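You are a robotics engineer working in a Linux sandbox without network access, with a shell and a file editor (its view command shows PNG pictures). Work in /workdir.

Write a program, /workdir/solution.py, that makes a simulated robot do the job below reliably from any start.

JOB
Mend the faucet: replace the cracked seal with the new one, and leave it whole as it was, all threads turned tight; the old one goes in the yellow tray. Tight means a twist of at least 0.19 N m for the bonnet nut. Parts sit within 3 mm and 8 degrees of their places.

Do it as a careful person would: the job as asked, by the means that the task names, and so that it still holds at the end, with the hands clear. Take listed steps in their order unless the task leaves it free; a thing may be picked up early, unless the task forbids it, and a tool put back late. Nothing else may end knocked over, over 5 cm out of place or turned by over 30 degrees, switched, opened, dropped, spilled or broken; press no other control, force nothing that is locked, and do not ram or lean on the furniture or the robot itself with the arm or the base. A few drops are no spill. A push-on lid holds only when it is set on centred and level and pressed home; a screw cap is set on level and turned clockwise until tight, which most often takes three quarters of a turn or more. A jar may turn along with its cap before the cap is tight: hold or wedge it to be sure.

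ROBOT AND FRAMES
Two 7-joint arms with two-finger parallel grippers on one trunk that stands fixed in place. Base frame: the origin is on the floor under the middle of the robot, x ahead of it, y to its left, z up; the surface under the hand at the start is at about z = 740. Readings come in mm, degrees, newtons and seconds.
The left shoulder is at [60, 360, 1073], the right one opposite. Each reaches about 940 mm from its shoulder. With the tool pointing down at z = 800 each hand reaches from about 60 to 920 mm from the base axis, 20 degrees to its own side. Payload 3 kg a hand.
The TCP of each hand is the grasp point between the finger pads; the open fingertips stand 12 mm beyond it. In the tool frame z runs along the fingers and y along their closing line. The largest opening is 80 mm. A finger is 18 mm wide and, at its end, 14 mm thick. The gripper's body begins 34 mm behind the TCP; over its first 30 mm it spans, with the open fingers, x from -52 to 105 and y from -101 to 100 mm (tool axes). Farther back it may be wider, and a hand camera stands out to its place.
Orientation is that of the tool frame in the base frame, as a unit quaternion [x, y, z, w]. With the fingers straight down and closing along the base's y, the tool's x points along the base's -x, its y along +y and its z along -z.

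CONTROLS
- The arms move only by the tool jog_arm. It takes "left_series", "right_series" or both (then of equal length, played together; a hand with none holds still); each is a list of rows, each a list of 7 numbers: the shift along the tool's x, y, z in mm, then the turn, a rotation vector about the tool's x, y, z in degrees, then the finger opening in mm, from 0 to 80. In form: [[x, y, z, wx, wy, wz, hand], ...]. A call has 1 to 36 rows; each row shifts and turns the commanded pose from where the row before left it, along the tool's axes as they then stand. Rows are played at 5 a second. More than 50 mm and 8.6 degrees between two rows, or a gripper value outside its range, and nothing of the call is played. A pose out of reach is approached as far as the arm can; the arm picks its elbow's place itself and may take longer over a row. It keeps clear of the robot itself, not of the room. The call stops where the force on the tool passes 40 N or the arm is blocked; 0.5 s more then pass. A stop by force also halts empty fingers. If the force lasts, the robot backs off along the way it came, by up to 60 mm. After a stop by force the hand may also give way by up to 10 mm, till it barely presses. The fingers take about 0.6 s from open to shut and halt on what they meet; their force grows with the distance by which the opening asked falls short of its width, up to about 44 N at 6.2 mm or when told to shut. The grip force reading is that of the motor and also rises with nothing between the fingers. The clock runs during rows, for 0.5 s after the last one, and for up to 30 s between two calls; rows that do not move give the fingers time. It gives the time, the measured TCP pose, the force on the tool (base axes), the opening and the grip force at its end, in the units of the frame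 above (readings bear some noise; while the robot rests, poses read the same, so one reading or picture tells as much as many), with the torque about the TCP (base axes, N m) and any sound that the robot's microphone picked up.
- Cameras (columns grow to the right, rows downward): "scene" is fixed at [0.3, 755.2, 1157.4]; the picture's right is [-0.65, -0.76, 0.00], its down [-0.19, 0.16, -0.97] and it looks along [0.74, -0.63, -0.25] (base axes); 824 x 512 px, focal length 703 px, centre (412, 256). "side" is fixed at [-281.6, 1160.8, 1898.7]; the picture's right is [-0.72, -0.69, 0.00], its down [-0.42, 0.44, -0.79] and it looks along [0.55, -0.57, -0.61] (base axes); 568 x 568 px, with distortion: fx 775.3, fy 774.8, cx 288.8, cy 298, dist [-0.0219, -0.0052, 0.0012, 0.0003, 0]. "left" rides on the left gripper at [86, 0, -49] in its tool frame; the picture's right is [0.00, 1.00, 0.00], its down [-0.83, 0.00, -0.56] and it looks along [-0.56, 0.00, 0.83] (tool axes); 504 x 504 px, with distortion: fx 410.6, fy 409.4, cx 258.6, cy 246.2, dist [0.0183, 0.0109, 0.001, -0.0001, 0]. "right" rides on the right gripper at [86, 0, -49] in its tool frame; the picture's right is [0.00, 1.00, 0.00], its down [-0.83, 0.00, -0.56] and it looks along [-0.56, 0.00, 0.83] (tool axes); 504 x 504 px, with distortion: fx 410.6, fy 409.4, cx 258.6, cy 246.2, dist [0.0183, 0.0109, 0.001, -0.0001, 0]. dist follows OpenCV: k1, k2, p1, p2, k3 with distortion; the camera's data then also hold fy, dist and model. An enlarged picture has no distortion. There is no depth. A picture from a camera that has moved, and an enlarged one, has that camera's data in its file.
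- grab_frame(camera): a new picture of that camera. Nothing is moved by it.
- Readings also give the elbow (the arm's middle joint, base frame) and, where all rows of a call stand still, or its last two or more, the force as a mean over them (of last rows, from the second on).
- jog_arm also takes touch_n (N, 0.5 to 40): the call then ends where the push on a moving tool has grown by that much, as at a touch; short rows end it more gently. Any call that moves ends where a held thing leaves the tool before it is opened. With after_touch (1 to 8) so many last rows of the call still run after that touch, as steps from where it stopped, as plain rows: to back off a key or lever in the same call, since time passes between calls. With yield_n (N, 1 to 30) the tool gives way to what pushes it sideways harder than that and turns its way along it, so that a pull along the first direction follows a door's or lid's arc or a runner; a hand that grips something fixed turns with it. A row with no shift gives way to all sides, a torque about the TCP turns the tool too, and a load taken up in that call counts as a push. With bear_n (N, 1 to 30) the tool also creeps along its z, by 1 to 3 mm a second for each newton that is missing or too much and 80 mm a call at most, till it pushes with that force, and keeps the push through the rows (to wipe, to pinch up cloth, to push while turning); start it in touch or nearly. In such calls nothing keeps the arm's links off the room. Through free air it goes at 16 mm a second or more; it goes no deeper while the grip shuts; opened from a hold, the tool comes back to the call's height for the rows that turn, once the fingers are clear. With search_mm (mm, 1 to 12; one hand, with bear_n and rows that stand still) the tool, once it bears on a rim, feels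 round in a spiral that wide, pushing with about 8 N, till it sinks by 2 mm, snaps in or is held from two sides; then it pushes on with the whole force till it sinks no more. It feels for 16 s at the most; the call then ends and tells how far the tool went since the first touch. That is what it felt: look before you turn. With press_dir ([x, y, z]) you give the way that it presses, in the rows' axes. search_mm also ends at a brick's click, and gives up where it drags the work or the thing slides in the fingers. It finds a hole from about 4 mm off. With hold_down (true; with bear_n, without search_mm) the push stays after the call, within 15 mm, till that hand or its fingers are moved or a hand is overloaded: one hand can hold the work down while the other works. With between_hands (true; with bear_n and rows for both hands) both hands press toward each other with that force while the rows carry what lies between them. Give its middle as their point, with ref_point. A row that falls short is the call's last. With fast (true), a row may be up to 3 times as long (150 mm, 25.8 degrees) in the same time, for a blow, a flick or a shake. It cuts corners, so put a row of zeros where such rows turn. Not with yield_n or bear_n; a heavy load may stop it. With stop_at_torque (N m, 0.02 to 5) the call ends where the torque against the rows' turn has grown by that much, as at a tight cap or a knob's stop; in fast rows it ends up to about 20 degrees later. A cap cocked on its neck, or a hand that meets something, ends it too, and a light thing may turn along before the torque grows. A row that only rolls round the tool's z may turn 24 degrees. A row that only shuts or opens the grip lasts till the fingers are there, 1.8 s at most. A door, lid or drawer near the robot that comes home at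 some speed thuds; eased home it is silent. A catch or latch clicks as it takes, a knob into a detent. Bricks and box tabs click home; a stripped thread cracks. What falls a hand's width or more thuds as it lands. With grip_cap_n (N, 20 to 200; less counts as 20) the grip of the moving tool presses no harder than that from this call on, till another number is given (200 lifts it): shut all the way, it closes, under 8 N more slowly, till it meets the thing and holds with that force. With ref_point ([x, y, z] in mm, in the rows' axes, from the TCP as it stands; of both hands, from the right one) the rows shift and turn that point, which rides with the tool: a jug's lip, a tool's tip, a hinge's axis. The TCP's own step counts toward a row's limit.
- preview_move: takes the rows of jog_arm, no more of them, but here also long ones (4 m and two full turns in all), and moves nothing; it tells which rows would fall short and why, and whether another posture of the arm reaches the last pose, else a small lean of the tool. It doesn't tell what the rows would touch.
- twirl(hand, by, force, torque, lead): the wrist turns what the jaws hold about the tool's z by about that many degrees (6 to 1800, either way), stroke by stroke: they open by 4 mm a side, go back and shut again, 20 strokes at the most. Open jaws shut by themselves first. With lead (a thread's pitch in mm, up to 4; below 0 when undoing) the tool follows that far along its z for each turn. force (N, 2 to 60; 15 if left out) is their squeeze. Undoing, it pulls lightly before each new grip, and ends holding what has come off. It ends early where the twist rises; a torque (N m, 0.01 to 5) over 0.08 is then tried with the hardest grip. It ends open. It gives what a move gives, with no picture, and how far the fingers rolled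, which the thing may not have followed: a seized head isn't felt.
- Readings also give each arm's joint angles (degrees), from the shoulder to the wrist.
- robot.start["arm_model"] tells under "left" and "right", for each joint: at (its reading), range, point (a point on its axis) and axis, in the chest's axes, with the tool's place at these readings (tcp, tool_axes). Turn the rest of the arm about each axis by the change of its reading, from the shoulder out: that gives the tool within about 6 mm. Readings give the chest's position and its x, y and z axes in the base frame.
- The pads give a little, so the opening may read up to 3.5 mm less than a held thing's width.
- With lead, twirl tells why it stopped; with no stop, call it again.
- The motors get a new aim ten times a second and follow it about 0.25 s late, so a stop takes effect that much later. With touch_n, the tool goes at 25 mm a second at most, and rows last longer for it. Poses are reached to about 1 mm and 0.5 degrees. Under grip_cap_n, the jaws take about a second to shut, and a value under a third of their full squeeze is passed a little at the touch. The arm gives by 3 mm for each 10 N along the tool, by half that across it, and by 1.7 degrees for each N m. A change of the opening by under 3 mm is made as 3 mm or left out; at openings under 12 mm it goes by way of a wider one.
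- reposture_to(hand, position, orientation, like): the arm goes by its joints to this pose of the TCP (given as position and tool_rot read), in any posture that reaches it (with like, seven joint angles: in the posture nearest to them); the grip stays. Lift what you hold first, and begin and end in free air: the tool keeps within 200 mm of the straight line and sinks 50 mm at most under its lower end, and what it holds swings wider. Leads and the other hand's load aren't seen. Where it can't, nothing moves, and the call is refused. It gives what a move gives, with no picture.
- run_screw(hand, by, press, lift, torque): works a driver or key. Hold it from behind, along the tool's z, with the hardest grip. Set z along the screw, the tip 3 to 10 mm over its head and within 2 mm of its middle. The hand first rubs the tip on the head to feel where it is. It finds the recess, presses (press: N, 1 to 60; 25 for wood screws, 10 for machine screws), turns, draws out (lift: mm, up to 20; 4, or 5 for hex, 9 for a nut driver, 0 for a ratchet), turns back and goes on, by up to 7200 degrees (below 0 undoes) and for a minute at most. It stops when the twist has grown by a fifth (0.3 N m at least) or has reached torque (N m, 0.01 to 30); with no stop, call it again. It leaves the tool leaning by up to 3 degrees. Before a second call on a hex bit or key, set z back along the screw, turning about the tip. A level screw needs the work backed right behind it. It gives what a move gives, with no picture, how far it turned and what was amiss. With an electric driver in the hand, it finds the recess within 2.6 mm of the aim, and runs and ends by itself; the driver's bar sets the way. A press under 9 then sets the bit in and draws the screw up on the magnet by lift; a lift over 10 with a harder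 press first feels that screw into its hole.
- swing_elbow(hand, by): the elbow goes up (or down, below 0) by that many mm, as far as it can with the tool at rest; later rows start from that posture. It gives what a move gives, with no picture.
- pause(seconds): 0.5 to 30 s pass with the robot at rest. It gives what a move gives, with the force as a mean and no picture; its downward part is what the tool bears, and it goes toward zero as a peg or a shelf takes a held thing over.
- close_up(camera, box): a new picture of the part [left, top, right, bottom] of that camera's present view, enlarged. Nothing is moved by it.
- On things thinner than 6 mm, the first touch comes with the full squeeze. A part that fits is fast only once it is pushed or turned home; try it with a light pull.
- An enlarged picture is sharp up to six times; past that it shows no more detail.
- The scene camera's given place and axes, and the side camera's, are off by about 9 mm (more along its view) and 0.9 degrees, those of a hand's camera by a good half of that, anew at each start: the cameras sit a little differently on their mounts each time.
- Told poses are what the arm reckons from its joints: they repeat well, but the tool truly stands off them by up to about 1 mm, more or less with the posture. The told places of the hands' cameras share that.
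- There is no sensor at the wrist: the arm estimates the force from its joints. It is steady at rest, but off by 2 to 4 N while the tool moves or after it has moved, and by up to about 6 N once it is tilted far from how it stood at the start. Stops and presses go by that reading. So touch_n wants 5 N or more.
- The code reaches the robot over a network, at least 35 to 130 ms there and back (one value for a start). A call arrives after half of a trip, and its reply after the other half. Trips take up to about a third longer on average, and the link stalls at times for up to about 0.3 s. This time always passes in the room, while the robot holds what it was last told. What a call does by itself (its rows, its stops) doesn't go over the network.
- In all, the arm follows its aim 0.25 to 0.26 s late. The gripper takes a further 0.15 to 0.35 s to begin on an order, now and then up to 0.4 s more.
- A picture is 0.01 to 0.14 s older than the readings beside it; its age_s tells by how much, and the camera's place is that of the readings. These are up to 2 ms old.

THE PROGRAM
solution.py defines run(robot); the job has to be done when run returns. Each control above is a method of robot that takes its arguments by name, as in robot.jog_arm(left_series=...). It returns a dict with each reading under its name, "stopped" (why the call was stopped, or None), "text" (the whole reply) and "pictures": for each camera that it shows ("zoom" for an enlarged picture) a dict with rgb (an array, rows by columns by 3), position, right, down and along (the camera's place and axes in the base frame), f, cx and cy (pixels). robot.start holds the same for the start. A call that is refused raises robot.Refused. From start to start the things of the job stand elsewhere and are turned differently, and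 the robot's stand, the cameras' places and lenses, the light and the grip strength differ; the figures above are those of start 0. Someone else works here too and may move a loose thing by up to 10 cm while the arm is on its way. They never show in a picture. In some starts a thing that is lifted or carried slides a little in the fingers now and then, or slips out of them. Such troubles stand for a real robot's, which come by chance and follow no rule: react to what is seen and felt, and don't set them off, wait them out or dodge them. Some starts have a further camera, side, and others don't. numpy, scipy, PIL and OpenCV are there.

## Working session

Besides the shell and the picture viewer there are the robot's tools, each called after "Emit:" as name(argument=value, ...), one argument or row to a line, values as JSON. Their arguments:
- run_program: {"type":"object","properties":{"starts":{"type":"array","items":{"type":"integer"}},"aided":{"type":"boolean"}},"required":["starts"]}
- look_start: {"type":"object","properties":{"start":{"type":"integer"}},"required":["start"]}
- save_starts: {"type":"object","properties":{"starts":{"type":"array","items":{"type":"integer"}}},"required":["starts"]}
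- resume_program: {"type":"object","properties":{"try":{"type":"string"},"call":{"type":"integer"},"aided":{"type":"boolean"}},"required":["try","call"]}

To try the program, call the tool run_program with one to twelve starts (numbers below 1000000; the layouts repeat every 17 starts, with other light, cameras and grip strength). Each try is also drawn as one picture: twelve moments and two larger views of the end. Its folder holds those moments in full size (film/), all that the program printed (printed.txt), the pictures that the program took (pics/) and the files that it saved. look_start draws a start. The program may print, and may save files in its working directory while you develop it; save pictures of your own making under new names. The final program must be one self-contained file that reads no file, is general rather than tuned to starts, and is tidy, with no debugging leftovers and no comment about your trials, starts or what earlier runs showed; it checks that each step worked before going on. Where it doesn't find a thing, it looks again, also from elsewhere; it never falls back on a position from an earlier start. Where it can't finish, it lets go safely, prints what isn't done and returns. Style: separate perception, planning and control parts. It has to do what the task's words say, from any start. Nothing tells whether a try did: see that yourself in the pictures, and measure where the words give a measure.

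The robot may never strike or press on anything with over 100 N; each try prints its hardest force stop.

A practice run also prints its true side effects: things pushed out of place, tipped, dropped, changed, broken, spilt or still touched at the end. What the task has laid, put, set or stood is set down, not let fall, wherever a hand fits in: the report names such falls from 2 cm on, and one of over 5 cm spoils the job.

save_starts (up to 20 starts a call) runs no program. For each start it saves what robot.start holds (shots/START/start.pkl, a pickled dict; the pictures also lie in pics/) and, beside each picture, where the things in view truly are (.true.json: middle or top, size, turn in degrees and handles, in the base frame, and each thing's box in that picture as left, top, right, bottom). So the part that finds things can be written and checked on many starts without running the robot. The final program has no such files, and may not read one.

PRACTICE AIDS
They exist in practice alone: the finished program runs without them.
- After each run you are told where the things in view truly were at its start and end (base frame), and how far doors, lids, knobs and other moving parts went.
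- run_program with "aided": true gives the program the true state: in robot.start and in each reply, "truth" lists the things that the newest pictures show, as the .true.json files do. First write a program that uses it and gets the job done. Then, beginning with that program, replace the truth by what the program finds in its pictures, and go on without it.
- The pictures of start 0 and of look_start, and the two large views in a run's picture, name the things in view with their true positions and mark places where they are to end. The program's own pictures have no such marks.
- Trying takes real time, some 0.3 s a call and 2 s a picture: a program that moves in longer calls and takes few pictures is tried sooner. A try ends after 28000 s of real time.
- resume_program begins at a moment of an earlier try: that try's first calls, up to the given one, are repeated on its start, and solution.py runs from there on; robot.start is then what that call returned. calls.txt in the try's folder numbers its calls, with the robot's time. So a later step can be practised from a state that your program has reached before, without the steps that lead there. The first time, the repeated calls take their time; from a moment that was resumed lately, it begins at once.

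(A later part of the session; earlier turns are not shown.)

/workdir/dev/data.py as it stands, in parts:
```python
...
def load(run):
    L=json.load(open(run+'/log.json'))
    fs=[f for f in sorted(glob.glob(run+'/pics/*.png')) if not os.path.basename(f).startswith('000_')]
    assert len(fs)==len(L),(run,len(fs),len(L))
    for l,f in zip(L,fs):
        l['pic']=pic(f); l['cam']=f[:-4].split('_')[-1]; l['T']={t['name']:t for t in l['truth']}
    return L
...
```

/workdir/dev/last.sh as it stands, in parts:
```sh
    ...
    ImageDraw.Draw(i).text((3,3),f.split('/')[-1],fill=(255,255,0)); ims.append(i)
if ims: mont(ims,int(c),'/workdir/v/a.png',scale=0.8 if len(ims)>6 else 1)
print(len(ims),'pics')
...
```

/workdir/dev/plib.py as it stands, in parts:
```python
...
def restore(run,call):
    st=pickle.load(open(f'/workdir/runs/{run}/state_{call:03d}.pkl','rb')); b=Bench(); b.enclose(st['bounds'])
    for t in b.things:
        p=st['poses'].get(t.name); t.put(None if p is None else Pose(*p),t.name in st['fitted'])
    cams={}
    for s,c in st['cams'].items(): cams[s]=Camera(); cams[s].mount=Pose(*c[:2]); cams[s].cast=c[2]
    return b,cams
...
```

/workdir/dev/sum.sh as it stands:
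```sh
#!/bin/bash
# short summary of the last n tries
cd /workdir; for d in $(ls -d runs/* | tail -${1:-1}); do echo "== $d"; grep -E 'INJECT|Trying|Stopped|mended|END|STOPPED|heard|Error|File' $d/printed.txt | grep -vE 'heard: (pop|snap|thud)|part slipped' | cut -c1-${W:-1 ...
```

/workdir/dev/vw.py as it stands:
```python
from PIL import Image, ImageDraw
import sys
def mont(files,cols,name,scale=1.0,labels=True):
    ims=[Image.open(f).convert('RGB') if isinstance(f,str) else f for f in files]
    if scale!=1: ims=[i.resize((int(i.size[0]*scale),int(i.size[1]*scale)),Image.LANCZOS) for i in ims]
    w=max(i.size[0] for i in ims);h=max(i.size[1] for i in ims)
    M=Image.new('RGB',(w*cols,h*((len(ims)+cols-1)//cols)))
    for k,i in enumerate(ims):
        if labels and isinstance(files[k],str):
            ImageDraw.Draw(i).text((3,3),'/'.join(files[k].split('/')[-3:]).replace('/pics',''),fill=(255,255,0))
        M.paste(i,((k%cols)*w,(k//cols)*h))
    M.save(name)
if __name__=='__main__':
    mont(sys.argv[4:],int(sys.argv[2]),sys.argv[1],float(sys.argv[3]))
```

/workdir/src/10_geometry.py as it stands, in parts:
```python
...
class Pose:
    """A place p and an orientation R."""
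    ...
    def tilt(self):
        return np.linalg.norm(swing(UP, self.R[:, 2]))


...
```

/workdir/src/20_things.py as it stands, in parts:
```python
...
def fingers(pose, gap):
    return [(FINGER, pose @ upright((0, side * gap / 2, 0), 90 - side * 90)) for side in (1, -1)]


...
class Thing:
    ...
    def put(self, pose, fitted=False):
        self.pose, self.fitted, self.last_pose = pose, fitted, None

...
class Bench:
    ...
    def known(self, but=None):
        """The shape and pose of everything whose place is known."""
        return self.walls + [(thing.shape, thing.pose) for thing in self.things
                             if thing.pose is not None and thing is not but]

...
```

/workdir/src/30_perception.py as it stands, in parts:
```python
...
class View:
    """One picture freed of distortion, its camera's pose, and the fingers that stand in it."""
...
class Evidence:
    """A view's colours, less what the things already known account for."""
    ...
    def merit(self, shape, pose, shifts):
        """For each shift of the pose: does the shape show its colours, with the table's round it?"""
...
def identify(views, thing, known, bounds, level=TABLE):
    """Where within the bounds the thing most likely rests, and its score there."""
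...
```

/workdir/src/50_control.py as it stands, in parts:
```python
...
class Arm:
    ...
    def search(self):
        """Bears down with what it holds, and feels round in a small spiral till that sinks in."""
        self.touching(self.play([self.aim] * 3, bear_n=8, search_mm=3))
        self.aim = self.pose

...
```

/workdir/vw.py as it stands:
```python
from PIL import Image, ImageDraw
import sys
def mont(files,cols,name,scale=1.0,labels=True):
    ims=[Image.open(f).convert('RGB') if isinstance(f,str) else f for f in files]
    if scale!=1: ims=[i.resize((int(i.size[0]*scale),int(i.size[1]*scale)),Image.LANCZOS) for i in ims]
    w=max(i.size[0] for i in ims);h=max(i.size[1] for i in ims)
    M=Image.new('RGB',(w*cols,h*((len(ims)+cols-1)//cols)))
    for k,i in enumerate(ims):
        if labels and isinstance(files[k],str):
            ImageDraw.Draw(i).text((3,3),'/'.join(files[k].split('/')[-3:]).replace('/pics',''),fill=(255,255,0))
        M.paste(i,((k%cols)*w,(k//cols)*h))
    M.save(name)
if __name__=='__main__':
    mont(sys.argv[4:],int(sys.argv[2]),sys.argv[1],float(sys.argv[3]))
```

Emit:
run_program(
  starts=[2,3,4,9,12,13],
  aided=true,
)

```text
start 2: the program ran to its end; ended at 1133 s after 485 calls; force stops 1, the hardest at 40 N; side effects: none; picture: runs/059_start2/film.png
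truly, at the start (base frame, mm): new seal middle [646.0, -20.0, 744.0], turned 36.0 degrees; faucet handle middle [720.0, 157.0, 936.0], turned -90.0 degrees; trim sleeve middle [720.0, 120.0, 879.0], turned -90.0 degrees; scrap top [757.0, -102.0, 744.0], turned -171.0 degrees; yellow tray middle [757.0, -102.0, 752.0], turned -171.0 degrees
truly, at the end (base frame, mm): new seal middle [720.0, 120.0, 860.0], turned 91.0 degrees; faucet cartridge middle [720.0, 120.0, 899.0], turned -87.0 degrees; faucet handle middle [541.0, 120.0, 755.0], turned -115.0 degrees; trim sleeve middle [720.0, 120.0, 879.0], turned -89.0 degrees; cracked seal middle [731.0, -105.0, 748.0], turned -175.0 degrees; scrap top [755.0, -102.0, 744.0], turned -171.0 degrees

start 3: the program ran to its end; ended at 525 s after 208 calls; force stops 0; side effects: none; picture: runs/059_start3/film.png
truly, at the start (base frame, mm): new seal middle [623.0, -60.0, 744.0], turned -166.0 degrees; faucet handle middle [670.0, 107.0, 936.0], turned -90.0 degrees; trim sleeve middle [670.0, 70.0, 879.0], turned -90.0 degrees; scrap top [808.0, -88.0, 744.0], turned -152.0 degrees
truly, at the end (base frame, mm): new seal middle [670.0, 70.0, 860.0], turned -91.0 degrees; faucet cartridge middle [670.0, 70.0, 899.0], turned -90.0 degrees; pressure ring middle [670.0, 70.0, 900.0], turned -90.0 degrees; faucet handle middle [509.0, 131.0, 757.0], turned -88.0 degrees; bonnet nut middle [510.0, -66.0, 773.0], turned 113.0 degrees; trim sleeve middle [542.0, 295.0, 780.0], turned -90.0 degrees; cracked seal middle [789.0, -99.0, 748.0], turned -173.0 degrees; scrap top [807.0, -88.0, 744.0], turned -152.0 degrees; yellow tray middle [807.0, -88.0, 752.0], turned -152.0 degrees

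start 4: the program ran to its end; ended at 626 s after 200 calls; force stops 0; side effects: none; picture: runs/059_start4/film.png
truly, at the start (base frame, mm): new seal middle [553.0, 72.0, 744.0], turned 117.0 degrees; faucet handle middle [670.0, 57.0, 936.0], turned -90.0 degrees; trim sleeve middle [670.0, 20.0, 879.0], turned -90.0 degrees; scrap top [704.0, -174.0, 744.0], turned -71.0 degrees; faucet leaflet middle [756.0, 363.0, 873.0], turned -92.0 degrees; yellow tray middle [704.0, -174.0, 752.0], turned -71.0 degrees
truly, at the end (base frame, mm): new seal middle [553.0, 72.0, 744.0], turned 117.0 degrees; faucet cartridge middle [425.0, 84.0, 774.0], turned -90.0 degrees; pressure ring middle [425.0, 83.0, 775.0], turned -90.0 degrees; faucet handle middle [516.0, 205.0, 757.0], turned -90.0 degrees; bonnet nut middle [426.0, -65.0, 773.0], turned 26.0 degrees; trim sleeve middle [519.0, 11.0, 780.0], turned -43.0 degrees; cracked seal middle [697.0, -149.0, 748.0], turned 142.0 degrees; scrap top [704.0, -174.0, 744.0], turned -71.0 degrees

start 9: the program ran to its end; ended at 788 s after 293 calls; force stops 1, the hardest at 40 N; side effects: none; picture: runs/059_start9/film.png
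truly, at the start (base frame, mm): new seal middle [645.0, -254.0, 744.0], turned 26.0 degrees; faucet handle middle [670.0, 57.0, 936.0], turned -90.0 degrees; trim sleeve middle [670.0, 20.0, 879.0], turned -90.0 degrees; scrap top [866.0, -87.0, 744.0], turned 8.0 degrees; faucet leaflet middle [807.0, 397.0, 873.0], turned -99.0 degrees
truly, at the end (base frame, mm): new seal middle [669.0, 20.0, 860.0], turned 91.0 degrees; faucet handle middle [669.0, 57.0, 936.0], turned -90.0 degrees; trim sleeve middle [670.0, 20.0, 879.0], turned -91.0 degrees; cracked seal middle [836.0, -91.0, 748.0], turned -22.0 degrees; scrap top [865.0, -86.0, 744.0], turned 8.0 degrees

start 12: the program ran to its end; ended at 756 s after 212 calls; force stops 0; side effects: none; picture: runs/059_start12/film.png
truly, at the start (base frame, mm): new seal middle [773.0, -176.0, 744.0], turned 89.0 degrees; faucet handle middle [720.0, 57.0, 936.0], turned -90.0 degrees; trim sleeve middle [720.0, 20.0, 879.0], turned -90.0 degrees; scrap top [642.0, -156.0, 744.0], turned 174.0 degrees; yellow tray middle [642.0, -156.0, 752.0], turned 174.0 degrees
truly, at the end (base frame, mm): new seal middle [614.0, -126.0, 748.0], turned -106.0 degrees; faucet cartridge middle [510.0, 248.0, 774.0], turned -90.0 degrees; pressure ring middle [510.0, 248.0, 775.0], turned -90.0 degrees; faucet handle middle [498.0, 117.0, 751.0], turned -168.0 degrees; bonnet nut middle [642.0, 349.0, 764.0], turned 3.0 degrees; trim sleeve middle [570.0, 9.0, 780.0], turned -90.0 degrees; cracked seal middle [640.0, -155.0, 748.0], turned -41.0 degrees; scrap top [643.0, -156.0, 744.0], turned 174.0 degrees

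start 13: the program ran to its end; ended at 1236 s after 529 calls; force stops 0; side effects: none; picture: runs/059_start13/film.png
truly, at the start (base frame, mm): new seal middle [725.0, -50.0, 744.0], turned -106.0 degrees; faucet handle middle [670.0, 107.0, 936.0], turned -90.0 degrees; trim sleeve middle [670.0, 70.0, 879.0], turned -90.0 degrees; scrap top [885.0, -57.0, 744.0], turned -74.0 degrees; faucet leaflet middle [769.0, 422.0, 873.0], turned -77.0 degrees
truly, at the end (base frame, mm): new seal middle [671.0, 70.0, 860.0], turned -90.0 degrees; faucet handle middle [671.0, 107.0, 936.0], turned -90.0 degrees; trim sleeve middle [670.0, 70.0, 879.0], turned -88.0 degrees; cracked seal middle [889.0, -60.0, 748.0], turned 20.0 degrees; scrap top [880.0, -59.0, 744.0], turned -74.0 degrees
```

```bash
cd /workdir; H=30 W=130 dev/sum.sh 6
```

```text
== runs/059_start12
      1 INJECT handle (-124.6 9.1 190.4) call 35
      1 INJECT nut (-0.3 0.4 116.5) call 72
      1 INJECT nut (-70.2 132.0 120.8) call 92
      1 INJECT new seal (-140.5 -139.6 66.4) call 150
      8 Trying again: neither hand can get at the new seal
      1 Stopped: neither hand can get at the new seal. Not done: put on the new seal, put on the cartridge, put on the ring, put on the nu
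      1 END calls 212 t756 cpu265 elbow-399.1
== runs/059_start13
      1 INJECT handle (-0.4 -0.4 186.3) call 32
      1 INJECT sleeve (0.4 -0.1 112.8) call 64
      1 INJECT cartridge (0.3 -0.0 140.0) call 114
      1 INJECT cracked seal (-249.7 310.4 15.5) call 163
      1 INJECT cracked seal (76.5 -181.7 75.9) call 203
      4 Trying again: the new seal is not where it should be
      1 Trying again: the new seal is nowhere to be seen
      3 Trying again: the new seal is not where it should be
      1 The faucet is mended.
      1 END calls 529 t1236 cpu189 elbow-443.3
== runs/059_start2
      1 Trying again: the new seal is not in the fingers as it should be
      1 INJECT handle (-74.4 -1.3 200.7) call 247
      1 Trying again: the arm fell short of its goal
      1    STOPPED 282 stopped in row 3 (left hand): the force on the tool passed its limit at 40 N (the readings are from after the stop)
      1 Trying again: the left arm met something on its way
      1 Trying again: the handle is not where it should be
      1    STOPPED 331 stopped in row 5 (right hand): the arm was blocked (forearm on something outside); the commanded pose is now the me
      1 Trying again: the right arm met something on its way
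      1    STOPPED 362 stopped in row 7 (right hand): the arm was blocked (forearm on something outside); the commanded pose is now the me
      1 Trying again: the right arm met something on its way
      1    STOPPED 407 stopped in row 8 (right hand): the arm was blocked (forearm on something outside); the commanded pose is now the me
      1 Trying again: the right arm met something on its way
      1    STOPPED 452 stopped in row 6 (right hand): the arm was blocked (forearm on something outside); the commanded pose is now the me
      1 Trying again: the right arm met something on its way
      1    STOPPED 483 stopped in row 5 (right hand): the arm was blocked (forearm on something outside); the commanded pose is now the me
      1 Trying again: the right arm met something on its way
      1    STOPPED 484 stopped in row 3 (right hand): the arm was blocked (forearm on something outside); the commanded pose is now the me
      1 Stopped: the right arm met something on its way. Not done: put on the handle, see that the cracked seal is still in the tray.
      1 END calls 485 t1133 cpu175 elbow-442.9
== runs/059_start3
      1 INJECT nut (-118.4 -85.0 127.9) call 70
      1 INJECT new seal (-47.0 -131.0 16.8) call 125
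      9 Trying again: the arm fell short of its goal
      1 Stopped: the arm fell short of its goal. Not done: put on the nut, put on the sleeve, put on the handle, see that the cracked seal
      1 END calls 208 t524 cpu84 elbow-360.1
== runs/059_start4
      1 INJECT sleeve (-1.0 -0.3 104.3) call 50
      1 INJECT sleeve (-71.5 1.9 178.6) call 69
      9 Trying again: the fingers touched something on their way to the new seal
      1 Stopped: the fingers touched something on their way to the new seal. Not done: put on the new seal, put on the cartridge, put on t
      1 END calls 200 t626 cpu67 elbow-359.2
== runs/059_start9
      1 INJECT cracked seal (-0.0 0.4 122.4) call 97
      1 INJECT new seal (-36.1 -179.1 89.0) call 175
      1    STOPPED 267 stopped in row 13 (left hand): the force on the tool passed its limit at 40 N (the readings are from after the stop
      1 The faucet is mended.
      1 END calls 293 t788 cpu86 elbow-368.9
```

```bash
cd /workdir && p(){ grep -v '^\s*$' runs/$1/printed.txt | cut -c1-150; }; p 059_start3 | awk '/INJECT nut/{f=1} f' | head -16; echo ...; p 059_start3 | awk '/STEP put_on nut/{f=1} f' | head -12; python3 - <<'EOF'
import json,numpy as np
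np.set_printoptions(precision=0,suppress=True,linewidth=200)
A=json.load(open('runs/059_start3/arm.json'))
for e in A[-16:]: print(e['call'],'L',np.array(e['left_position']),np.array(e['left_elbow']),np.array(e['left_joint angles']))
EOF
echo; p 059_start4 | awk '/INJECT sleeve .-71/{f=1} f' | head -22;  p 059_start4 | awk '/STEP put_on new/{f=1} f' | head -12
```

```text
INJECT nut (-118.4 -85.0 127.9) call 70
   70 heard: thud
Trying again: the part slipped out of the fingers
  78 id nut s0.69 (469.7 -144.8 763.4) h-92 t89.9 E(0.2 0.5 -0.5) 3s
  82 id nut s0.74 (534.6 -148.0 764.7) h-91 t90.4 E(0.1 0.6 0.5) 7s
STEP take_off cartridge c82 t303 cpu48
  84 stk cartridge s0.70 (669.3 70.6 865.8) h83 t0.8 E(-1.1 0.4 0.3) off(-0.3 -0.1 0.8)
  86 feel l (0.4 -0.3 34.7)>(0.5 -0.6 0.6) h83 l0 w56.8
  88 feel l (0.5 -0.5 -15.5)>(0.3 0.0 0.4) h83 l0 w33.9
  89 held cartridge s0.79 (669.0 71.2 881.7) h87 t0.4 E(-0.2 1.0 0.2) mv(-0.2 -0.0 0.1)
  91 held cartridge s0.77 (420.6 234.2 764.2) h88 t0.5 E(-1.2 0.4 0.7) mv(-0.2 -0.0 -0.3)
  93 feel l (0.5 -0.2 14.9)>(0.7 -0.3 5.9) h83 l0 w33.9 touch
  97 trk cartridge s0.63 (420.7 233.4 739.9) h90 t0.1 E(-1.3 -0.7 0.4)
STEP discard cracked seal c97 t333 cpu51
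  99 stk cracked seal s0.88 (668.8 70.7 856.5) h90 t0.3 E(-1.2 0.7 1.1) off(-0.1 0.4 0.5)
  101 feel l (0.6 0.4 35.6)>(0.6 0.5 -0.0) h90 l0 w56.8
...
STEP put_on nut c177 t474 cpu80
  179 trk nut s0.75 (534.0 -148.1 764.4) h-93 t89.9 E(-0.4 0.5 0.5)
  181 trk nut s0.74 (534.1 -148.0 764.5) h-93 t90.0 E(-0.4 0.6 0.5)
  183 feel l (-20.6 1.0 28.4)>(-0.4 -0.4 -0.1) h-3 l35 w69.9
  185 feel l (0.3 -0.4 -16.4)>(-0.2 -0.5 -0.5) h-3 l35 w47.6
  186 held nut s0.78 (534.3 -148.7 780.5) h-93 t90.5 E(-0.2 0.8 0.2) mv(-0.0 -0.5 0.5)
  188 held nut s0.74 (509.8 -66.0 765.6) h8 t1.9 E(-0.3 1.1 1.1) mv(-0.5 -1.0 0.7)
  190 feel l (-0.0 0.1 14.9)>(0.1 -0.9 5.2) h87 l56 w47.6 touch
  194 trk nut s0.69 (509.6 -66.3 741.0) h8 t0.1 E(-0.5 -0.3 0.5)
Trying again: the arm fell short of its goal
Trying again: the arm fell short of its goal
Trying again: the arm fell short of its goal
192 L [509. -66. 800.] [ 378.  334. 1141.] [  -3.   65.   32.   94. -119.  -31.   41.]
193 L [511. -28. 826.] [ 373.  367. 1164.] [ -10.   62.   35.  100. -123.  -31.   43.]
195 L [509. -45. 833.] [ 337.  264. 1217.] [  12.   50.   25.   86. -164.  -33.  107.]
196 L [508. -45. 833.] [ 336.  264. 1218.] [  12.   50.   26.   87. -165.  -32.   11.]
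197 L [505. -46. 833.] [ 324.  244. 1227.] [  18.   48.   19.   87. -163.  -33.   22.]
198 L [504. -47. 833.] [ 324.  245. 1227.] [  18.   48.   20.   87. -165.  -33.  -72.]
199 L [503. -47. 832.] [ 321.  240. 1229.] [  20.   48.   18.   87. -165.  -33.  -79.]
200 L [502. -47. 832.] [ 317.  234. 1231.] [  21.   47.   17.   87. -165.  -32.  -91.]
201 L [501. -47. 832.] [ 316.  235. 1232.] [  21.   47.   17.   88. -165.  -32.  -94.]
202 L [500. -48. 833.] [ 311.  226. 1234.] [  24.   46.   14.   87. -165.  -33. -104.]
203 L [499. -48. 832.] [ 307.  223. 1236.] [  25.   46.   13.   88. -165.  -32. -112.]
204 L [498. -48. 831.] [ 304.  217. 1236.] [  27.   46.   11.   87. -165.  -33. -117.]
205 L [496. -48. 831.] [ 301.  214. 1239.] [  28.   45.   10.   88. -165.  -32. -126.]
206 L [496. -49. 831.] [ 298.  210. 1240.] [  30.   45.    9.   88. -165.  -32. -130.]
207 L [495. -48. 830.] [ 296.  207. 1240.] [  31.   45.    8.   88. -165.  -32. -136.]
208 L [493. -36. 841.] [ 291.  215. 1252.] [  30.   42.    8.   91. -165.  -33. -137.]

INJECT sleeve (-71.5 1.9 178.6) call 69
   69 heard: thud
Trying again: the part slipped out of the fingers
  77 id sleeve s0.47 (545.8 25.0 740.2) h5 t0.1 E(-0.2 -0.9 0.3)
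  81 id sleeve s0.41 (545.5 25.2 740.6) h6 t0.1 E(-0.5 -0.7 0.7) 4s
STEP take_off nut c81 t165 cpu47
  83 stk nut s0.79 (669.5 19.5 843.8) h75 t0.1 E(-0.4 -0.6 0.3) off(0.1 0.2 -0.2)
  85 feel l (-0.1 -0.0 35.0)>(-0.3 0.5 -0.4) h105 l0 w70.0
   86 twirl -1800 dz 2.7 None gap 70.2 63s
   87 twirl -1368 dz 3.0 None gap 70.2 64s
   88 twirl -648 dz 5.0 it has come off its thread and is still held gap 46.2 19s
  90 feel l (-0.1 0.0 -16.0)>(0.1 0.5 0.9) h266 l0 w46.2
  91 held nut s0.85 (669.1 19.5 872.1) h-94 t0.3 E(-0.9 -0.6 0.6) mv(-0.5 0.2 1.1)
  94 held nut s0.81 (425.4 -65.4 764.8) h-138 t0.4 E(-0.8 0.4 0.3) mv(-0.1 0.5 0.1)
  96 feel l (0.4 0.4 14.9)>(0.5 0.3 5.4) h221 l0 w46.2 touch
  100 trk nut s0.64 (425.2 -64.4 740.0) h-139 t0.2 E(-0.7 0.6 -0.5)
STEP take_off cartridge c100 t339 cpu50
  102 stk cartridge s0.72 (669.9 20.0 865.1) h89 t1.4 E(-0.2 -0.8 0.5) off(0.6 -0.1 0.1)
  104 feel l (-0.6 0.1 35.5)>(-0.5 -0.4 -0.1) h89 l0 w57.2
  106 feel l (-0.5 -0.4 -15.8)>(-0.4 -0.1 -0.2) h89 l0 w34.0
  107 held cartridge s0.77 (669.6 20.2 880.9) h90 t1.2 E(-0.6 -0.5 0.3) mv(-0.4 -0.1 -0.1)
  109 held cartridge s0.72 (425.1 84.6 764.7) h90 t0.1 E(-0.9 -0.3 0.2) mv(-0.2 -0.1 -0.4)
STEP put_on new seal c135 t402 cpu57
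  140 feel l (-3.4 11.2 32.9)>(-2.3 2.8 9.7) h-75 l20 w55.6 touch
Trying again: the fingers touched something on their way to the new seal
  146 feel l (-3.1 11.9 33.3)>(-1.2 2.5 9.8) h-75 l20 w55.6 touch
Trying again: the fingers touched something on their way to the new seal
  152 feel l (-2.8 11.4 32.2)>(-0.6 2.3 9.7) h-75 l20 w55.6 touch
Trying again: the fingers touched something on their way to the new seal
  158 feel l (-2.7 11.2 32.8)>(-1.0 2.5 9.9) h-75 l20 w55.6 touch
Trying again: the fingers touched something on their way to the new seal
  165 feel l (-2.6 11.3 33.2)>(-1.0 3.5 10.0) h-75 l20 w55.6 touch
Trying again: the fingers touched something on their way to the new seal
  171 feel l (-2.8 11.8 33.0)>(-0.5 3.5 9.8) h-75 l20 w55.6 touch
```

```bash
cd /workdir && p(){ grep -v '^\s*$' runs/$1/printed.txt | cut -c1-130; }; p 059_start13 | awk '/STEP put_on new/{f=1} f' | grep -v ' stk ' | head -44; echo; p 059_start2 | awk '/STEP put_on handle/{f=1} f' | head -42
```

```text
STEP put_on new seal c240 t594 cpu93
  242 trk new seal s0.83 (724.7 -50.3 740.2) h-106 t0.1 E(-0.3 -0.3 0.8)
  244 trk new seal s0.83 (724.8 -50.5 740.0) h-106 t0.0 E(-0.2 -0.5 0.6)
  246 feel l (-0.3 0.2 34.8)>(-0.4 -0.5 0.3) h74 l0 w55.9
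  248 feel l (-0.3 -0.3 -15.7)>(-0.2 0.0 0.1) h74 l0 w33.2
  249 held new seal s0.79 (724.8 -50.0 756.1) h-105 t0.4 E(-0.2 0.0 0.7) mv(-0.2 0.1 0.3)
  251 held new seal s0.87 (670.0 66.8 883.3) h-90 t0.7 E(0.0 -2.2 -1.1) mv(-0.3 -2.7 -1.7)
  254 feel l (-0.6 -0.4 23.5)>(-0.5 -0.1 14.3) h90 l1 w33.2 touch
  256 held new seal s0.37 (669.0 69.5 880.6) h-92 t4.4 E(-0.7 -4.3 -5.8) tilt41 mv(-1.0 -0.2 0.1)
  258 held new seal s0.38 (671.2 70.1 884.2) h-95 t2.5 E(-0.0 -3.9 -6.2) tilt39 mv(0.8 0.0 -0.3)
  261 feel l (-0.1 -0.7 24.0)>(-0.4 -0.4 8.0) h96 l3 w33.6 touch
Trying again: the new seal is not where it should be
Trying again: the new seal is not where it should be
Trying again: the new seal is not where it should be
Trying again: the new seal is not where it should be
  290 id new seal s0.28 (779.8 16.8 756.7) h-121 t87.3 E(113.7 -58.6 -115.1) tilt39 4s
  294 id new seal s0.00 none
  297 id new seal s0.00 none
  300 id new seal s0.00 none
  302 id new seal s0.15 (728.6 81.0 740.1) h112 t0.0 E(58.6 8.0 -127.3) tilt39
  306 id new seal s0.01 (677.3 26.6 756.8) h-79 t89.4 E(8.2 -51.0 -115.1) tilt39 4s
  308 id new seal s0.17 (727.5 12.3 756.6) h-160 t87.5 E(59.0 -65.0 -115.2) tilt39 4s
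  312 id new seal s0.11 (759.3 82.7 757.3) h105 t96.2 E(92.8 6.7 -115.2) tilt39 5s
  314 id new seal s0.00 none
  317 id new seal s0.12 (732.8 173.7 740.1) h-80 t0.0 E(62.8 100.7 -127.3) tilt39 5s
  322 id new seal s0.00 none
  325 id new seal s0.00 none
  328 id new seal s0.00 none
  330 id new seal s0.00 none
  333 id new seal s0.00 none
  335 id new seal s0.00 none
  338 id new seal s0.15 (707.0 126.7 756.9) h146 t89.5 E(34.4 49.9 -115.0) tilt39 6s
  342 id new seal s0.00 none
  344 id new seal s0.00 none
  347 id new seal s0.07 (627.4 241.0 740.1) h54 t0.0 E(-42.6 168.0 -127.3) tilt39 5s
  349 id new seal s0.00 none
  352 id new seal s0.00 none
  354 id new seal s0.00 none
  357 id new seal s0.00 none
  359 id new seal s0.00 none
  362 id new seal s0.16 (646.6 -61.1 757.2) h7 t95.5 E(-25.6 -130.1 -115.3) tilt39 6s
  366 id new seal s0.00 none
  368 id new seal s0.00 none
  371 id new seal s0.00 none 3s

STEP put_on handle c237 t676 cpu79
  239 trk handle s0.51 (550.3 115.2 739.2) h90 t0.2 E(0.3 -0.7 0.3)
  241 trk handle s0.49 (550.2 115.2 739.3) h90 t0.2 E(0.2 -0.7 0.3)
  243 feel l (0.2 0.2 35.1)>(0.6 -0.1 -0.4) h90 l0 w60.6
  245 feel l (0.7 -0.1 -16.3)>(-0.2 0.4 0.0) h90 l0 w39.5
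  246 held handle s0.87 (550.0 115.7 755.1) h90 t0.2 E(-0.3 -0.2 -1.0) mv(0.6 -0.1 -0.6)
INJECT handle (-74.4 -1.3 200.7) call 247
   247 heard: thud
Trying again: the part slipped out of the fingers
  257 stk handle s0.00 (719.6 117.2 922.1) h118 t4.6 E(127.7 -40.0 186.2) tilt174 off(-1.0 0.8 1.7)
  259 id handle s0.23 (555.4 156.3 767.4) h62 t173.9 E(0.0 -1.0 2.0)
  263 id handle s0.33 (555.8 156.1 765.6) h62 t173.1 E(0.3 -0.8 0.9) 7s
  265 trk handle s0.41 (556.3 157.4 765.9) h61 t174.3 E(0.4 0.4 0.6)
  267 trk handle s0.44 (555.9 157.6 765.5) h61 t174.3 E(0.0 0.6 0.2)
  269 feel l (0.2 0.5 35.2)>(0.5 -0.1 -0.5) h61 l0 w60.8
  271 feel l (0.5 -0.1 -16.6)>(0.1 -0.1 0.2) h61 l0 w40.0
  272 held handle s0.79 (556.0 157.9 784.3) h61 t176.3 E(0.8 0.5 0.7) tilt174 mv(0.5 0.3 2.2)
  274 held handle s0.84 (522.8 117.6 793.7) h61 t174.8 E(0.8 0.5 1.1) tilt172 mv(0.2 0.1 0.2)
  276 feel l (-0.2 -0.3 14.5)>(0.0 -0.9 4.5) h61 l2 w40.0 touch
  280 trk handle s0.39 (521.8 117.0 765.3) h61 t174.6 E(0.0 -0.1 -0.2)
Trying again: the arm fell short of its goal
   STOPPED 282 stopped in row 3 (left hand): the force on the tool passed its limit at 40 N (the readings are from after the stop)
Trying again: the left arm met something on its way
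  285 trk handle s0.64 (522.6 116.8 766.3) h61 t175.2 E(0.3 -0.2 0.3)
  287 trk handle s0.60 (523.2 116.5 767.0) h61 t175.7 E(0.6 -0.5 0.7)
  289 feel r (27.2 -15.0 17.9)>(-0.2 0.0 0.3) h151 l60 w61.1
  291 feel r (0.3 0.0 -15.8)>(-0.3 0.0 -0.4) h151 l60 w39.8
  292 held handle s0.80 (522.0 117.2 782.4) h60 t175.9 E(0.6 -0.5 1.1) mv(-1.0 0.7 0.1)
  294 held handle s0.77 (507.6 95.6 785.1) h63 t90.5 E(0.0 0.1 0.2) mv(-0.3 -0.1 0.3)
  296 feel r (0.2 0.4 14.8)>(0.0 1.3 4.9) h151 l32 w39.8 touch
  300 trk handle s0.17 (508.4 97.2 761.2) h63 t90.8 E(-0.5 1.0 1.0)
Trying again: the handle is not where it should be
  303 id handle s0.44 (509.2 94.1 759.6) h65 t92.2 E(-0.6 -0.8 -0.1) tilt90
  307 id handle s0.24 (509.3 94.9 760.4) h65 t87.9 E(-0.4 -0.1 1.2) tilt90 7s
  310 id handle s0.00 none
  313 id handle s0.00 none
  315 id handle s0.00 none
  317 id handle s0.00 none
  320 id handle s0.08 (851.0 187.8 757.8) h-19 t87.9 E(349.8 73.2 -0.0) tilt90
  322 id handle s0.00 none
  325 id handle s0.00 none
  327 id handle s0.00 none
```

```bash
cd /workdir && cat dev/data.py | head -50; cat runs/0[45]*/printed.txt | grep ' held ' | python3 -c "
import sys,re
for l in sys.stdin:
    m=re.search(r'mv\(([-\d.]+) ([-\d.]+) ([-\d.]+)\)',l)
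    if m and max(abs(float(m[1])),abs(float(m[2])))>2.4 or m and abs(float(m[3]))>3: print(l.strip()[:140])
" | tail -40
```

```text
"""dataset loader (dev only)"""
import json,glob,os,re
import numpy as np
from PIL import Image
def pic(png):
    d=json.load(open(png[:-4]+'.json'))
    d['rgb']=np.array(Image.open(png).convert('RGB')); d['file']=png
    return d
def load(run):
    L=json.load(open(run+'/log.json'))
    fs=[f for f in sorted(glob.glob(run+'/pics/*.png')) if not os.path.basename(f).startswith('000_')]
    assert len(fs)==len(L),(run,len(fs),len(L))
    for l,f in zip(L,fs):
        l['pic']=pic(f); l['cam']=f[:-4].split('_')[-1]; l['T']={t['name']:t for t in l['truth']}
    return L
RUNS=sorted(glob.glob('/workdir/runs/034_start*'))
121 held cracked seal s0.82 (573.1 -208.0 754.0) h98 t0.8 E(0.1 -1.9 -1.4) mv(0.5 -2.5 -1.7)
162 held new seal s0.94 (710.7 -217.0 740.1) h99 t1.1 E(-0.2 1.0 0.7) mv(5.6 -1.7 -3.0)
189 held new seal s0.95 (711.0 -216.7 740.3) h-81 t0.4 E(0.0 1.2 0.9) mv(-0.4 0.8 -15.4)
209 held new seal s0.95 (711.1 -217.1 740.5) h-81 t0.4 E(0.1 0.9 1.1) mv(-1.4 -0.1 -15.5)
68 held nut s0.83 (670.3 119.6 866.3) h-131 t0.1 E(0.4 -0.4 -0.2) mv(-3.3 -4.9 -0.5)
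134 held cracked seal s0.62 (802.5 -127.2 766.2) h23 t2.4 E(7.3 1.8 -4.3) mv(4.7 1.0 -3.1)
181 held new seal s0.71 (532.5 83.6 752.4) h2 t2.7 E(6.3 0.6 -4.0) tilt0 mv(6.6 1.0 -4.4)
274 held new seal s0.72 (418.9 377.8 751.3) h-90 t3.0 E(-0.1 -5.9 -4.1) tilt0 mv(1.0 -7.2 -4.8)
168 held new seal s0.38 (669.5 16.3 882.7) h92 t4.9 E(-0.1 -5.6 -5.7) tilt11 mv(-0.1 -2.7 -1.5)
50 held new seal s0.36 (670.3 118.0 879.9) h91 t3.7 E(-0.5 -1.8 -8.5) tilt43 mv(-0.2 -0.2 -4.0)
120 held new seal s0.73 (669.3 112.8 879.5) h-84 t5.2 E(0.1 -6.8 -2.9) mv(0.2 -6.0 -2.5)
254 held new seal s0.30 (670.3 116.3 876.2) h92 t1.8 E(0.1 -0.8 -5.2) tilt27 mv(0.1 0.0 -3.6)
256 held new seal s0.33 (670.2 116.3 870.3) h87 t0.6 E(0.1 -0.8 -10.1) tilt27 mv(0.0 0.0 -9.4)
246 held handle s0.40 (549.3 123.6 744.8) h88 t3.7 E(-0.6 2.8 2.4) tilt0 mv(-0.9 -1.1 -10.3)
248 held handle s0.57 (719.4 119.8 944.0) h90 t1.9 E(-0.4 3.3 1.2) mv(-0.1 0.7 -3.2)
71 held nut s0.84 (507.1 -111.4 765.7) h-179 t1.1 E(-0.4 -0.1 0.2) mv(-2.5 -0.9 0.6)
68 held cracked seal s0.82 (812.3 -141.1 768.7) h16 t1.1 E(1.3 -0.1 -1.7) tilt180 mv(2.5 0.7 -0.7)
176 held new seal s0.89 (669.6 66.1 883.4) h-90 t0.8 E(-0.4 -2.9 -1.0) mv(-0.4 -2.6 -1.1)
117 held cracked seal s0.83 (422.6 31.9 754.9) h90 t1.1 E(0.6 2.8 -1.5) mv(0.2 2.8 -1.3)
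251 held new seal s0.87 (670.0 66.8 883.3) h-90 t0.7 E(0.0 -2.2 -1.1) mv(-0.3 -2.7 -1.7)
```

```bash
cd /workdir && cat runs/04[89]*/printed.txt runs/05[4-9]*/printed.txt | python3 -c "
import sys,re,collections,numpy as np
D=collections.defaultdict(list)
for l in sys.stdin:
    m=re.match(r'\s+\d+ (held|trk|stk|id) ([a-z ]+) s(-?[\d.]+) \((.*?)\) h(-?\d+) t([\d.]+) E\(([-\d. ]+)\)( tilt(\d+))?',l)
    if m:
        e=np.linalg.norm([float(x) for x in m[7].split()]); good=e<(5 if m[1] in('held','stk') else 8) and (m[9] is None or min(abs(int(m[9])-float(m[6])),abs(180-int(m[9])-float(m[6])))<8)
        D[m[1],m[2],good].append(float(m[3]))
for k in sorted(D):
    v=np.sort(D[k]); print(k,len(v),(v[:6] if k[2] else v[-6:]), np.median(v).round(2))
"
```

```text
('held', 'cartridge', True) 124 [0.69 0.7  0.71 0.72 0.72 0.72] 0.77
('held', 'cracked seal', np.False_) 1 [0.62] 0.62
('held', 'cracked seal', True) 101 [0.6  0.6  0.64 0.67 0.69 0.7 ] 0.82
('held', 'handle', True) 94 [0.4  0.57 0.71 0.72 0.73 0.73] 0.82
('held', 'new seal', np.False_) 29 [0.8  0.81 0.81 0.81 0.81 0.82] 0.41
('held', 'new seal', True) 99 [0.38 0.58 0.7  0.71 0.74 0.75] 0.87
('held', 'nut', True) 100 [0.48 0.5  0.52 0.6  0.62 0.63] 0.81
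('held', 'sleeve', True) 97 [0.58 0.6  0.61 0.62 0.64 0.66] 0.74
('id', 'cartridge', True) 16 [0.02 0.03 0.06 0.06 0.16 0.19] 0.28
('id', 'cracked seal', True) 52 [0.34 0.4  0.46 0.46 0.46 0.46] 0.64
('id', 'handle', np.False_) 14 [0.22 0.27 0.27 0.27 0.27 0.29] 0.15
('id', 'handle', True) 20 [0.18 0.23 0.23 0.24 0.24 0.25] 0.39
('id', 'leaflet', True) 12 [0.33 0.36 0.37 0.37 0.38 0.39] 0.39
('id', 'new seal', np.False_) 9 [0.12 0.15 0.15 0.16 0.17 0.28] 0.15
('id', 'new seal', True) 69 [0.32 0.34 0.34 0.34 0.34 0.35] 0.46
('id', 'nut', True) 6 [0.46 0.67 0.68 0.69 0.71 0.74] 0.68
('id', 'sleeve', np.False_) 1 [0.01] 0.01
('id', 'sleeve', True) 10 [0.41 0.47 0.54 0.6  0.62 0.64] 0.63
('id', 'tray', True) 27 [0.43 0.44 0.54 0.55 0.55 0.55] 0.61
('stk', 'cartridge', True) 55 [0.66 0.69 0.69 0.69 0.69 0.69] 0.78
('stk', 'cracked seal', np.False_) 20 [0. 0. 0. 0. 0. 0.] 0.0
('stk', 'cracked seal', True) 28 [0.71 0.73 0.78 0.79 0.79 0.79] 0.85
('stk', 'handle', np.False_) 3 [0. 0. 0.] 0.0
('stk', 'handle', True) 47 [0.78 0.79 0.79 0.79 0.8  0.8 ] 0.81
('stk', 'new seal', np.False_) 16 [0.49 0.5  0.51 0.51 0.51 0.52] 0.46
('stk', 'new seal', True) 23 [0.77 0.78 0.85 0.86 0.86 0.89] 0.91
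('stk', 'nut', np.False_) 1 [0.] 0.0
('stk', 'nut', True) 54 [0.63 0.7  0.75 0.77 0.78 0.78] 0.82
('stk', 'ring', True) 23 [0.75 0.78 0.8  0.8  0.82 0.82] 0.86
('stk', 'sleeve', np.False_) 1 [0.] 0.0
('stk', 'sleeve', True) 51 [0.67 0.69 0.73 0.74 0.74 0.74] 0.8
('trk', 'cartridge', True) 83 [0.35 0.36 0.36 0.38 0.38 0.38] 0.55
('trk', 'cracked seal', np.False_) 11 [-0.01 -0.    0.    0.01  0.01  0.12] -0.01
('trk', 'cracked seal', True) 135 [0.37 0.39 0.4  0.4  0.4  0.41] 0.74
('trk', 'handle', np.False_) 1 [-0.04] -0.04
('trk', 'handle', True) 74 [0.17 0.37 0.38 0.39 0.41 0.41] 0.58
('trk', 'new seal', np.False_) 3 [-0.09 -0.08 -0.07] -0.08
('trk', 'new seal', True) 115 [0.71 0.71 0.71 0.72 0.72 0.72] 0.78
('trk', 'nut', True) 76 [0.51 0.64 0.67 0.67 0.68 0.68] 0.74
('trk', 'sleeve', np.False_) 1 [-0.02] -0.02
('trk', 'sleeve', True) 74 [0.1  0.45 0.45 0.45 0.46 0.47] 0.6
('trk', 'tray', True) 72 [0.27 0.36 0.38 0.38 0.39 0.39] 0.54
```

```bash
cd /workdir/dev && cat > t_id.py <<'EOF'
from plib import *
import vw
def views_of(run,calls,cams):
    L={l['call']:l for l in load('/workdir/runs/'+run)}
    return [View(L[c]['pic'],cams[L[c]['cam']],fingers(Pose(L[c]['p'],L[c]['R']),L[c]['gap'])) for c in calls],[L[c] for c in calls]
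if __name__=='__main__':
    b,cams=restore('059_start2',237); V,L=views_of('059_start2',[300,303,305,307],cams)
    vw.mont([l['pic']['file'] for l in L],4,'/workdir/v/a.png',0.75)
    h=b.handle; h.put(None); known=b.known()
    for vs in ([V[0]],[V[1]],V[2:]):
        pose,s=identify(vs,h,known,np.array([(450,60),(580,190)]))
        ev=[Evidence(v,known) for v in vs]; print(pose.p,pose.heading,pose.tilt,'score %.2f'%s,'merit',[round(e.merit(h.shape,pose,np.zeros((1,3)))[0],2) for e in ev])
EOF
python3 t_id.py
```

```text
[484.7 148.6 759.7] -97.46225337113376 90.76194974653521 score 0.05 merit [np.float64(0.2)]
[509.2  94.1 759.6] 65.3356808747542 92.1775524022619 score 0.44 merit [np.float64(0.68)]
[509.3  94.9 760.4] 65.14847405421104 87.85002867214607 score 0.24 merit [np.float64(0.41), np.float64(0.38)]
```

View /workdir/v/a.png

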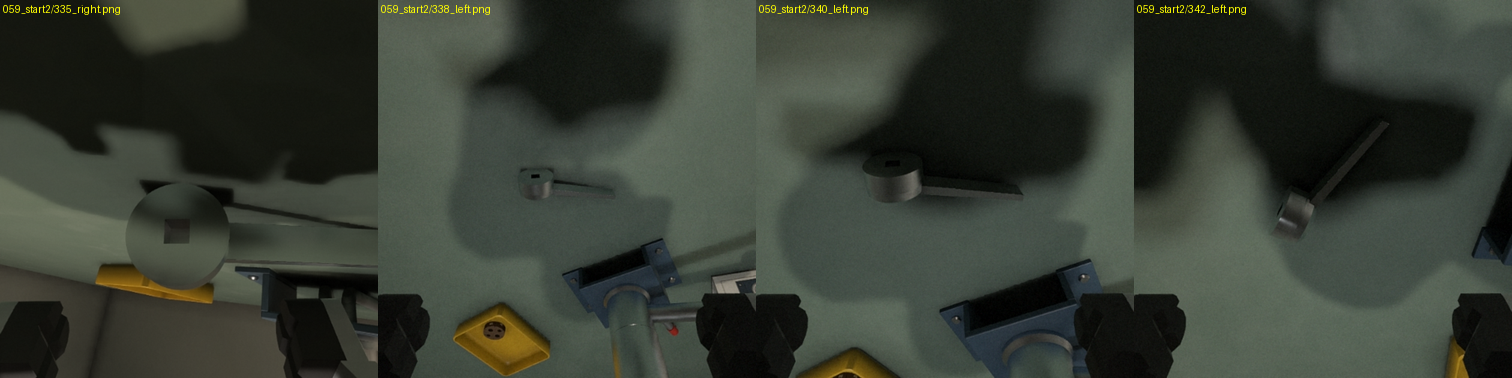

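```bash
cd /workdir && python3 - <<'EOF'
import json,numpy as np,pickle
from scipy.spatial.transform import Rotation
np.set_printoptions(precision=0,suppress=True,linewidth=200)
S=pickle.load(open('shots/0/start.pkl','rb')); print(S['arm_model']['left']['range'],S['arm_model']['right']['range'])
A={e['call']:e for e in json.load(open('runs/059_start2/arm.json'))}
def sh(c,s):
    if c in A:
        e=A[c]; R=Rotation.from_quat(e[s+'_tool_rot']).as_matrix(); print(c,s[0],np.array(e[s+'_position']),'z',(R[:,2]*100),'x',R[:,0]*100,np.array(e[s+'_elbow']),np.array(e[s+'_joint angles']))
for c in range(278,284): sh(c,'left')
for c in list(range(324,334))+[360,361,362,363]: sh(c,'right')
EOF
```

```text
[[-164.0, 164.0], [-99.0, 99.0], [-164.0, 164.0], [6.0, 174.0], [-164.0, 164.0], [-33.0, 179.0], [-209.0, 119.0]] [[-164.0, 164.0], [-99.0, 99.0], [-164.0, 164.0], [6.0, 174.0], [-164.0, 164.0], [-33.0, 179.0], [-209.0, 119.0]]
278 l [523. 118. 754.] z [   2.    4. -100.] x [48. 88.  4.] [ 291.  296. 1295.] [ 11.  33.  14. 129. -28.  21. -70.]
279 l [521. 116. 799.] z [   2.    4. -100.] x [48. 88.  4.] [ 264.  306. 1322.] [  8.  26.  18. 131. -24.  26. -72.]
281 l [550.  92. 787.] z [-72.  44. -54.] x [-48.  25.  84.] [ 343.  205. 1121.] [ 28.  67.   2.  58.  -4. 113.   1.]
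282 l [544. 105. 809.] z [-72.  46. -52.] x [-45.  25.  85.] [ 340.  210. 1149.] [ 28.  62.   2.  64.  -5. 113.   0.]
283 l [ 479.  331. 1247.] z [-24.  -1. -97.] x [-97.  -1.  24.] [  59.  372. 1399.] [ 13. -15.  -8. 107.  -0. 102.   6.]
324 r [ 480. -330. 1248.] z [-25.  -1. -97.] x [-97.   0.  25.] [  66. -406. 1396.] [ 38. -17. -29. 106.  -6. 103.  11.]
326 r [ 480. -330. 1248.] z [-25.  -0. -97.] x [-97.   0.  25.] [  66. -406. 1396.] [ 38. -17. -29. 106.  -6. 103.  11.]
328 r [ 480. -330. 1248.] z [-24.  -1. -97.] x [-97.   0.  24.] [  66. -406. 1396.] [ 38. -17. -29. 106.  -6. 103.  11.]
329 r [ 350. -138. 1169.] z [-27. -21. -94.] x [-74. -57.  35.] [  48. -406. 1396.] [ 53. -22. -13. 124.  -3.  98.   4.]
331 r [ 346. -208. 1168.] z [-30. -14. -94.] x [-85. -42.  33.] [   8. -434. 1387.] [ 43. -30. -13. 131.  -4.  98.   8.]
332 r [ 481. -330. 1248.] z [-24.   0. -97.] x [-97.   0.  24.] [  64. -397. 1397.] [ 32. -16. -24. 106.  -4. 102.  10.]
333 r [ 480. -330. 1248.] z [-24.  -0. -97.] x [-97.   0.  24.] [  63. -398. 1397.] [ 32. -16. -24. 106.  -4. 102.  10.]
360 r [ 351. -137. 1170.] z [-27. -21. -94.] x [-75. -57.  34.] [  42. -399. 1397.] [ 48. -22.  -9. 124.  -3.  97.   3.]
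362 r [ 358. -256. 1107.] z [-32. -10. -94.] x [-89. -29.  34.] [  -2. -438. 1384.] [ 38. -31. -16. 140.  -6.  90.   8.]
363 r [ 480. -330. 1249.] z [-24.  -0. -97.] x [-97.   0.  24.] [  63. -396. 1398.] [ 31. -16. -23. 106.  -4. 102.   9.]
```

```bash
cd /workdir && python3 - <<'EOF'
import json,numpy as np,glob,pickle
np.set_printoptions(precision=0,suppress=True,linewidth=200)
S=pickle.load(open('shots/0/start.pkl','rb')); print(S['arm_model']['left'].keys(),S['arm_model']['left']['at'],S['arm_model']['right']['at'])
for d in sorted(glob.glob('runs/05[489]_*')):
    A=json.load(open(d+'/arm.json')); o=d[5:]
    for s in('left','right'):
        J=np.array([e[s+'_joint angles'] for e in A]); o+=f"  {s[0]} j3 {J[:,2].min():.0f} {J[:,2].max():.0f} j5 {J[:,4].min():.0f} {J[:,4].max():.0f} j6 {J[:,5].min():.0f}"
    print(o,'ey',min(e['right_elbow'][1] for e in A))
EOF
```

```text
dict_keys(['at', 'range', 'point', 'axis', 'slides', 'tcp', 'tool_axes']) [6.93, -12.74, 5.6, 117.99, 1.31, 74.83, 12.0] [15.78, -10.25, 5.24, 114.5, 0.95, 75.74, 20.73]
054_start2  l j3 -11 40 j5 -39 8 j6 10  r j3 -3 35 j5 -24 6 j6 67 ey -364.0
054_start4  l j3 -15 46 j5 -43 11 j6 5  r j3 1 28 j5 -20 4 j6 67 ey -359.2
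054_start5  l j3 -28 50 j5 -71 16 j6 -32  r j3 -5 38 j5 -19 57 j6 7 ey -368.0
054_start6  l j3 -24 49 j5 -42 21 j6 4  r j3 1 40 j5 -44 7 j6 13 ey -359.2
054_start8  l j3 -12 37 j5 -38 14 j6 11  r j3 -4 19 j5 -19 2 j6 77 ey -366.2
054_start9  l j3 -11 44 j5 -40 7 j6 2  r j3 -7 29 j5 -45 6 j6 27 ey -370.1
058_start10  l j3 -16 75 j5 -48 52 j6 20  r j3 0 131 j5 -48 4 j6 45 ey -517.1
058_start11  l j3 -21 40 j5 -58 20 j6 13  r j3 1 40 j5 -26 7 j6 68 ey -359.0
058_start14  l j3 -30 41 j5 -41 14 j6 6  r j3 -3 24 j5 -22 3 j6 81 ey -364.1
058_start25  l j3 -16 46 j5 -40 14 j6 16  r j3 -2 20 j5 -24 3 j6 22 ey -362.0
059_start12  l j3 -19 42 j5 -32 9 j6 14  r j3 2 53 j5 -45 18 j6 40 ey -399.1
059_start13  l j3 -13 145 j5 -51 73 j6 -27  r j3 -3 115 j5 -64 58 j6 13 ey -443.3
059_start2  l j3 -18 59 j5 -40 45 j6 2  r j3 -34 35 j5 -34 23 j6 45 ey -442.9
059_start3  l j3 -12 37 j5 -165 8 j6 -33  r j3 -0 28 j5 -22 3 j6 76 ey -360.1
059_start4  l j3 -16 134 j5 -64 53 j6 8  r j3 1 28 j5 -20 4 j6 67 ey -359.2
059_start9  l j3 -14 44 j5 -40 11 j6 6  r j3 -6 28 j5 -44 5 j6 26 ey -368.9
```

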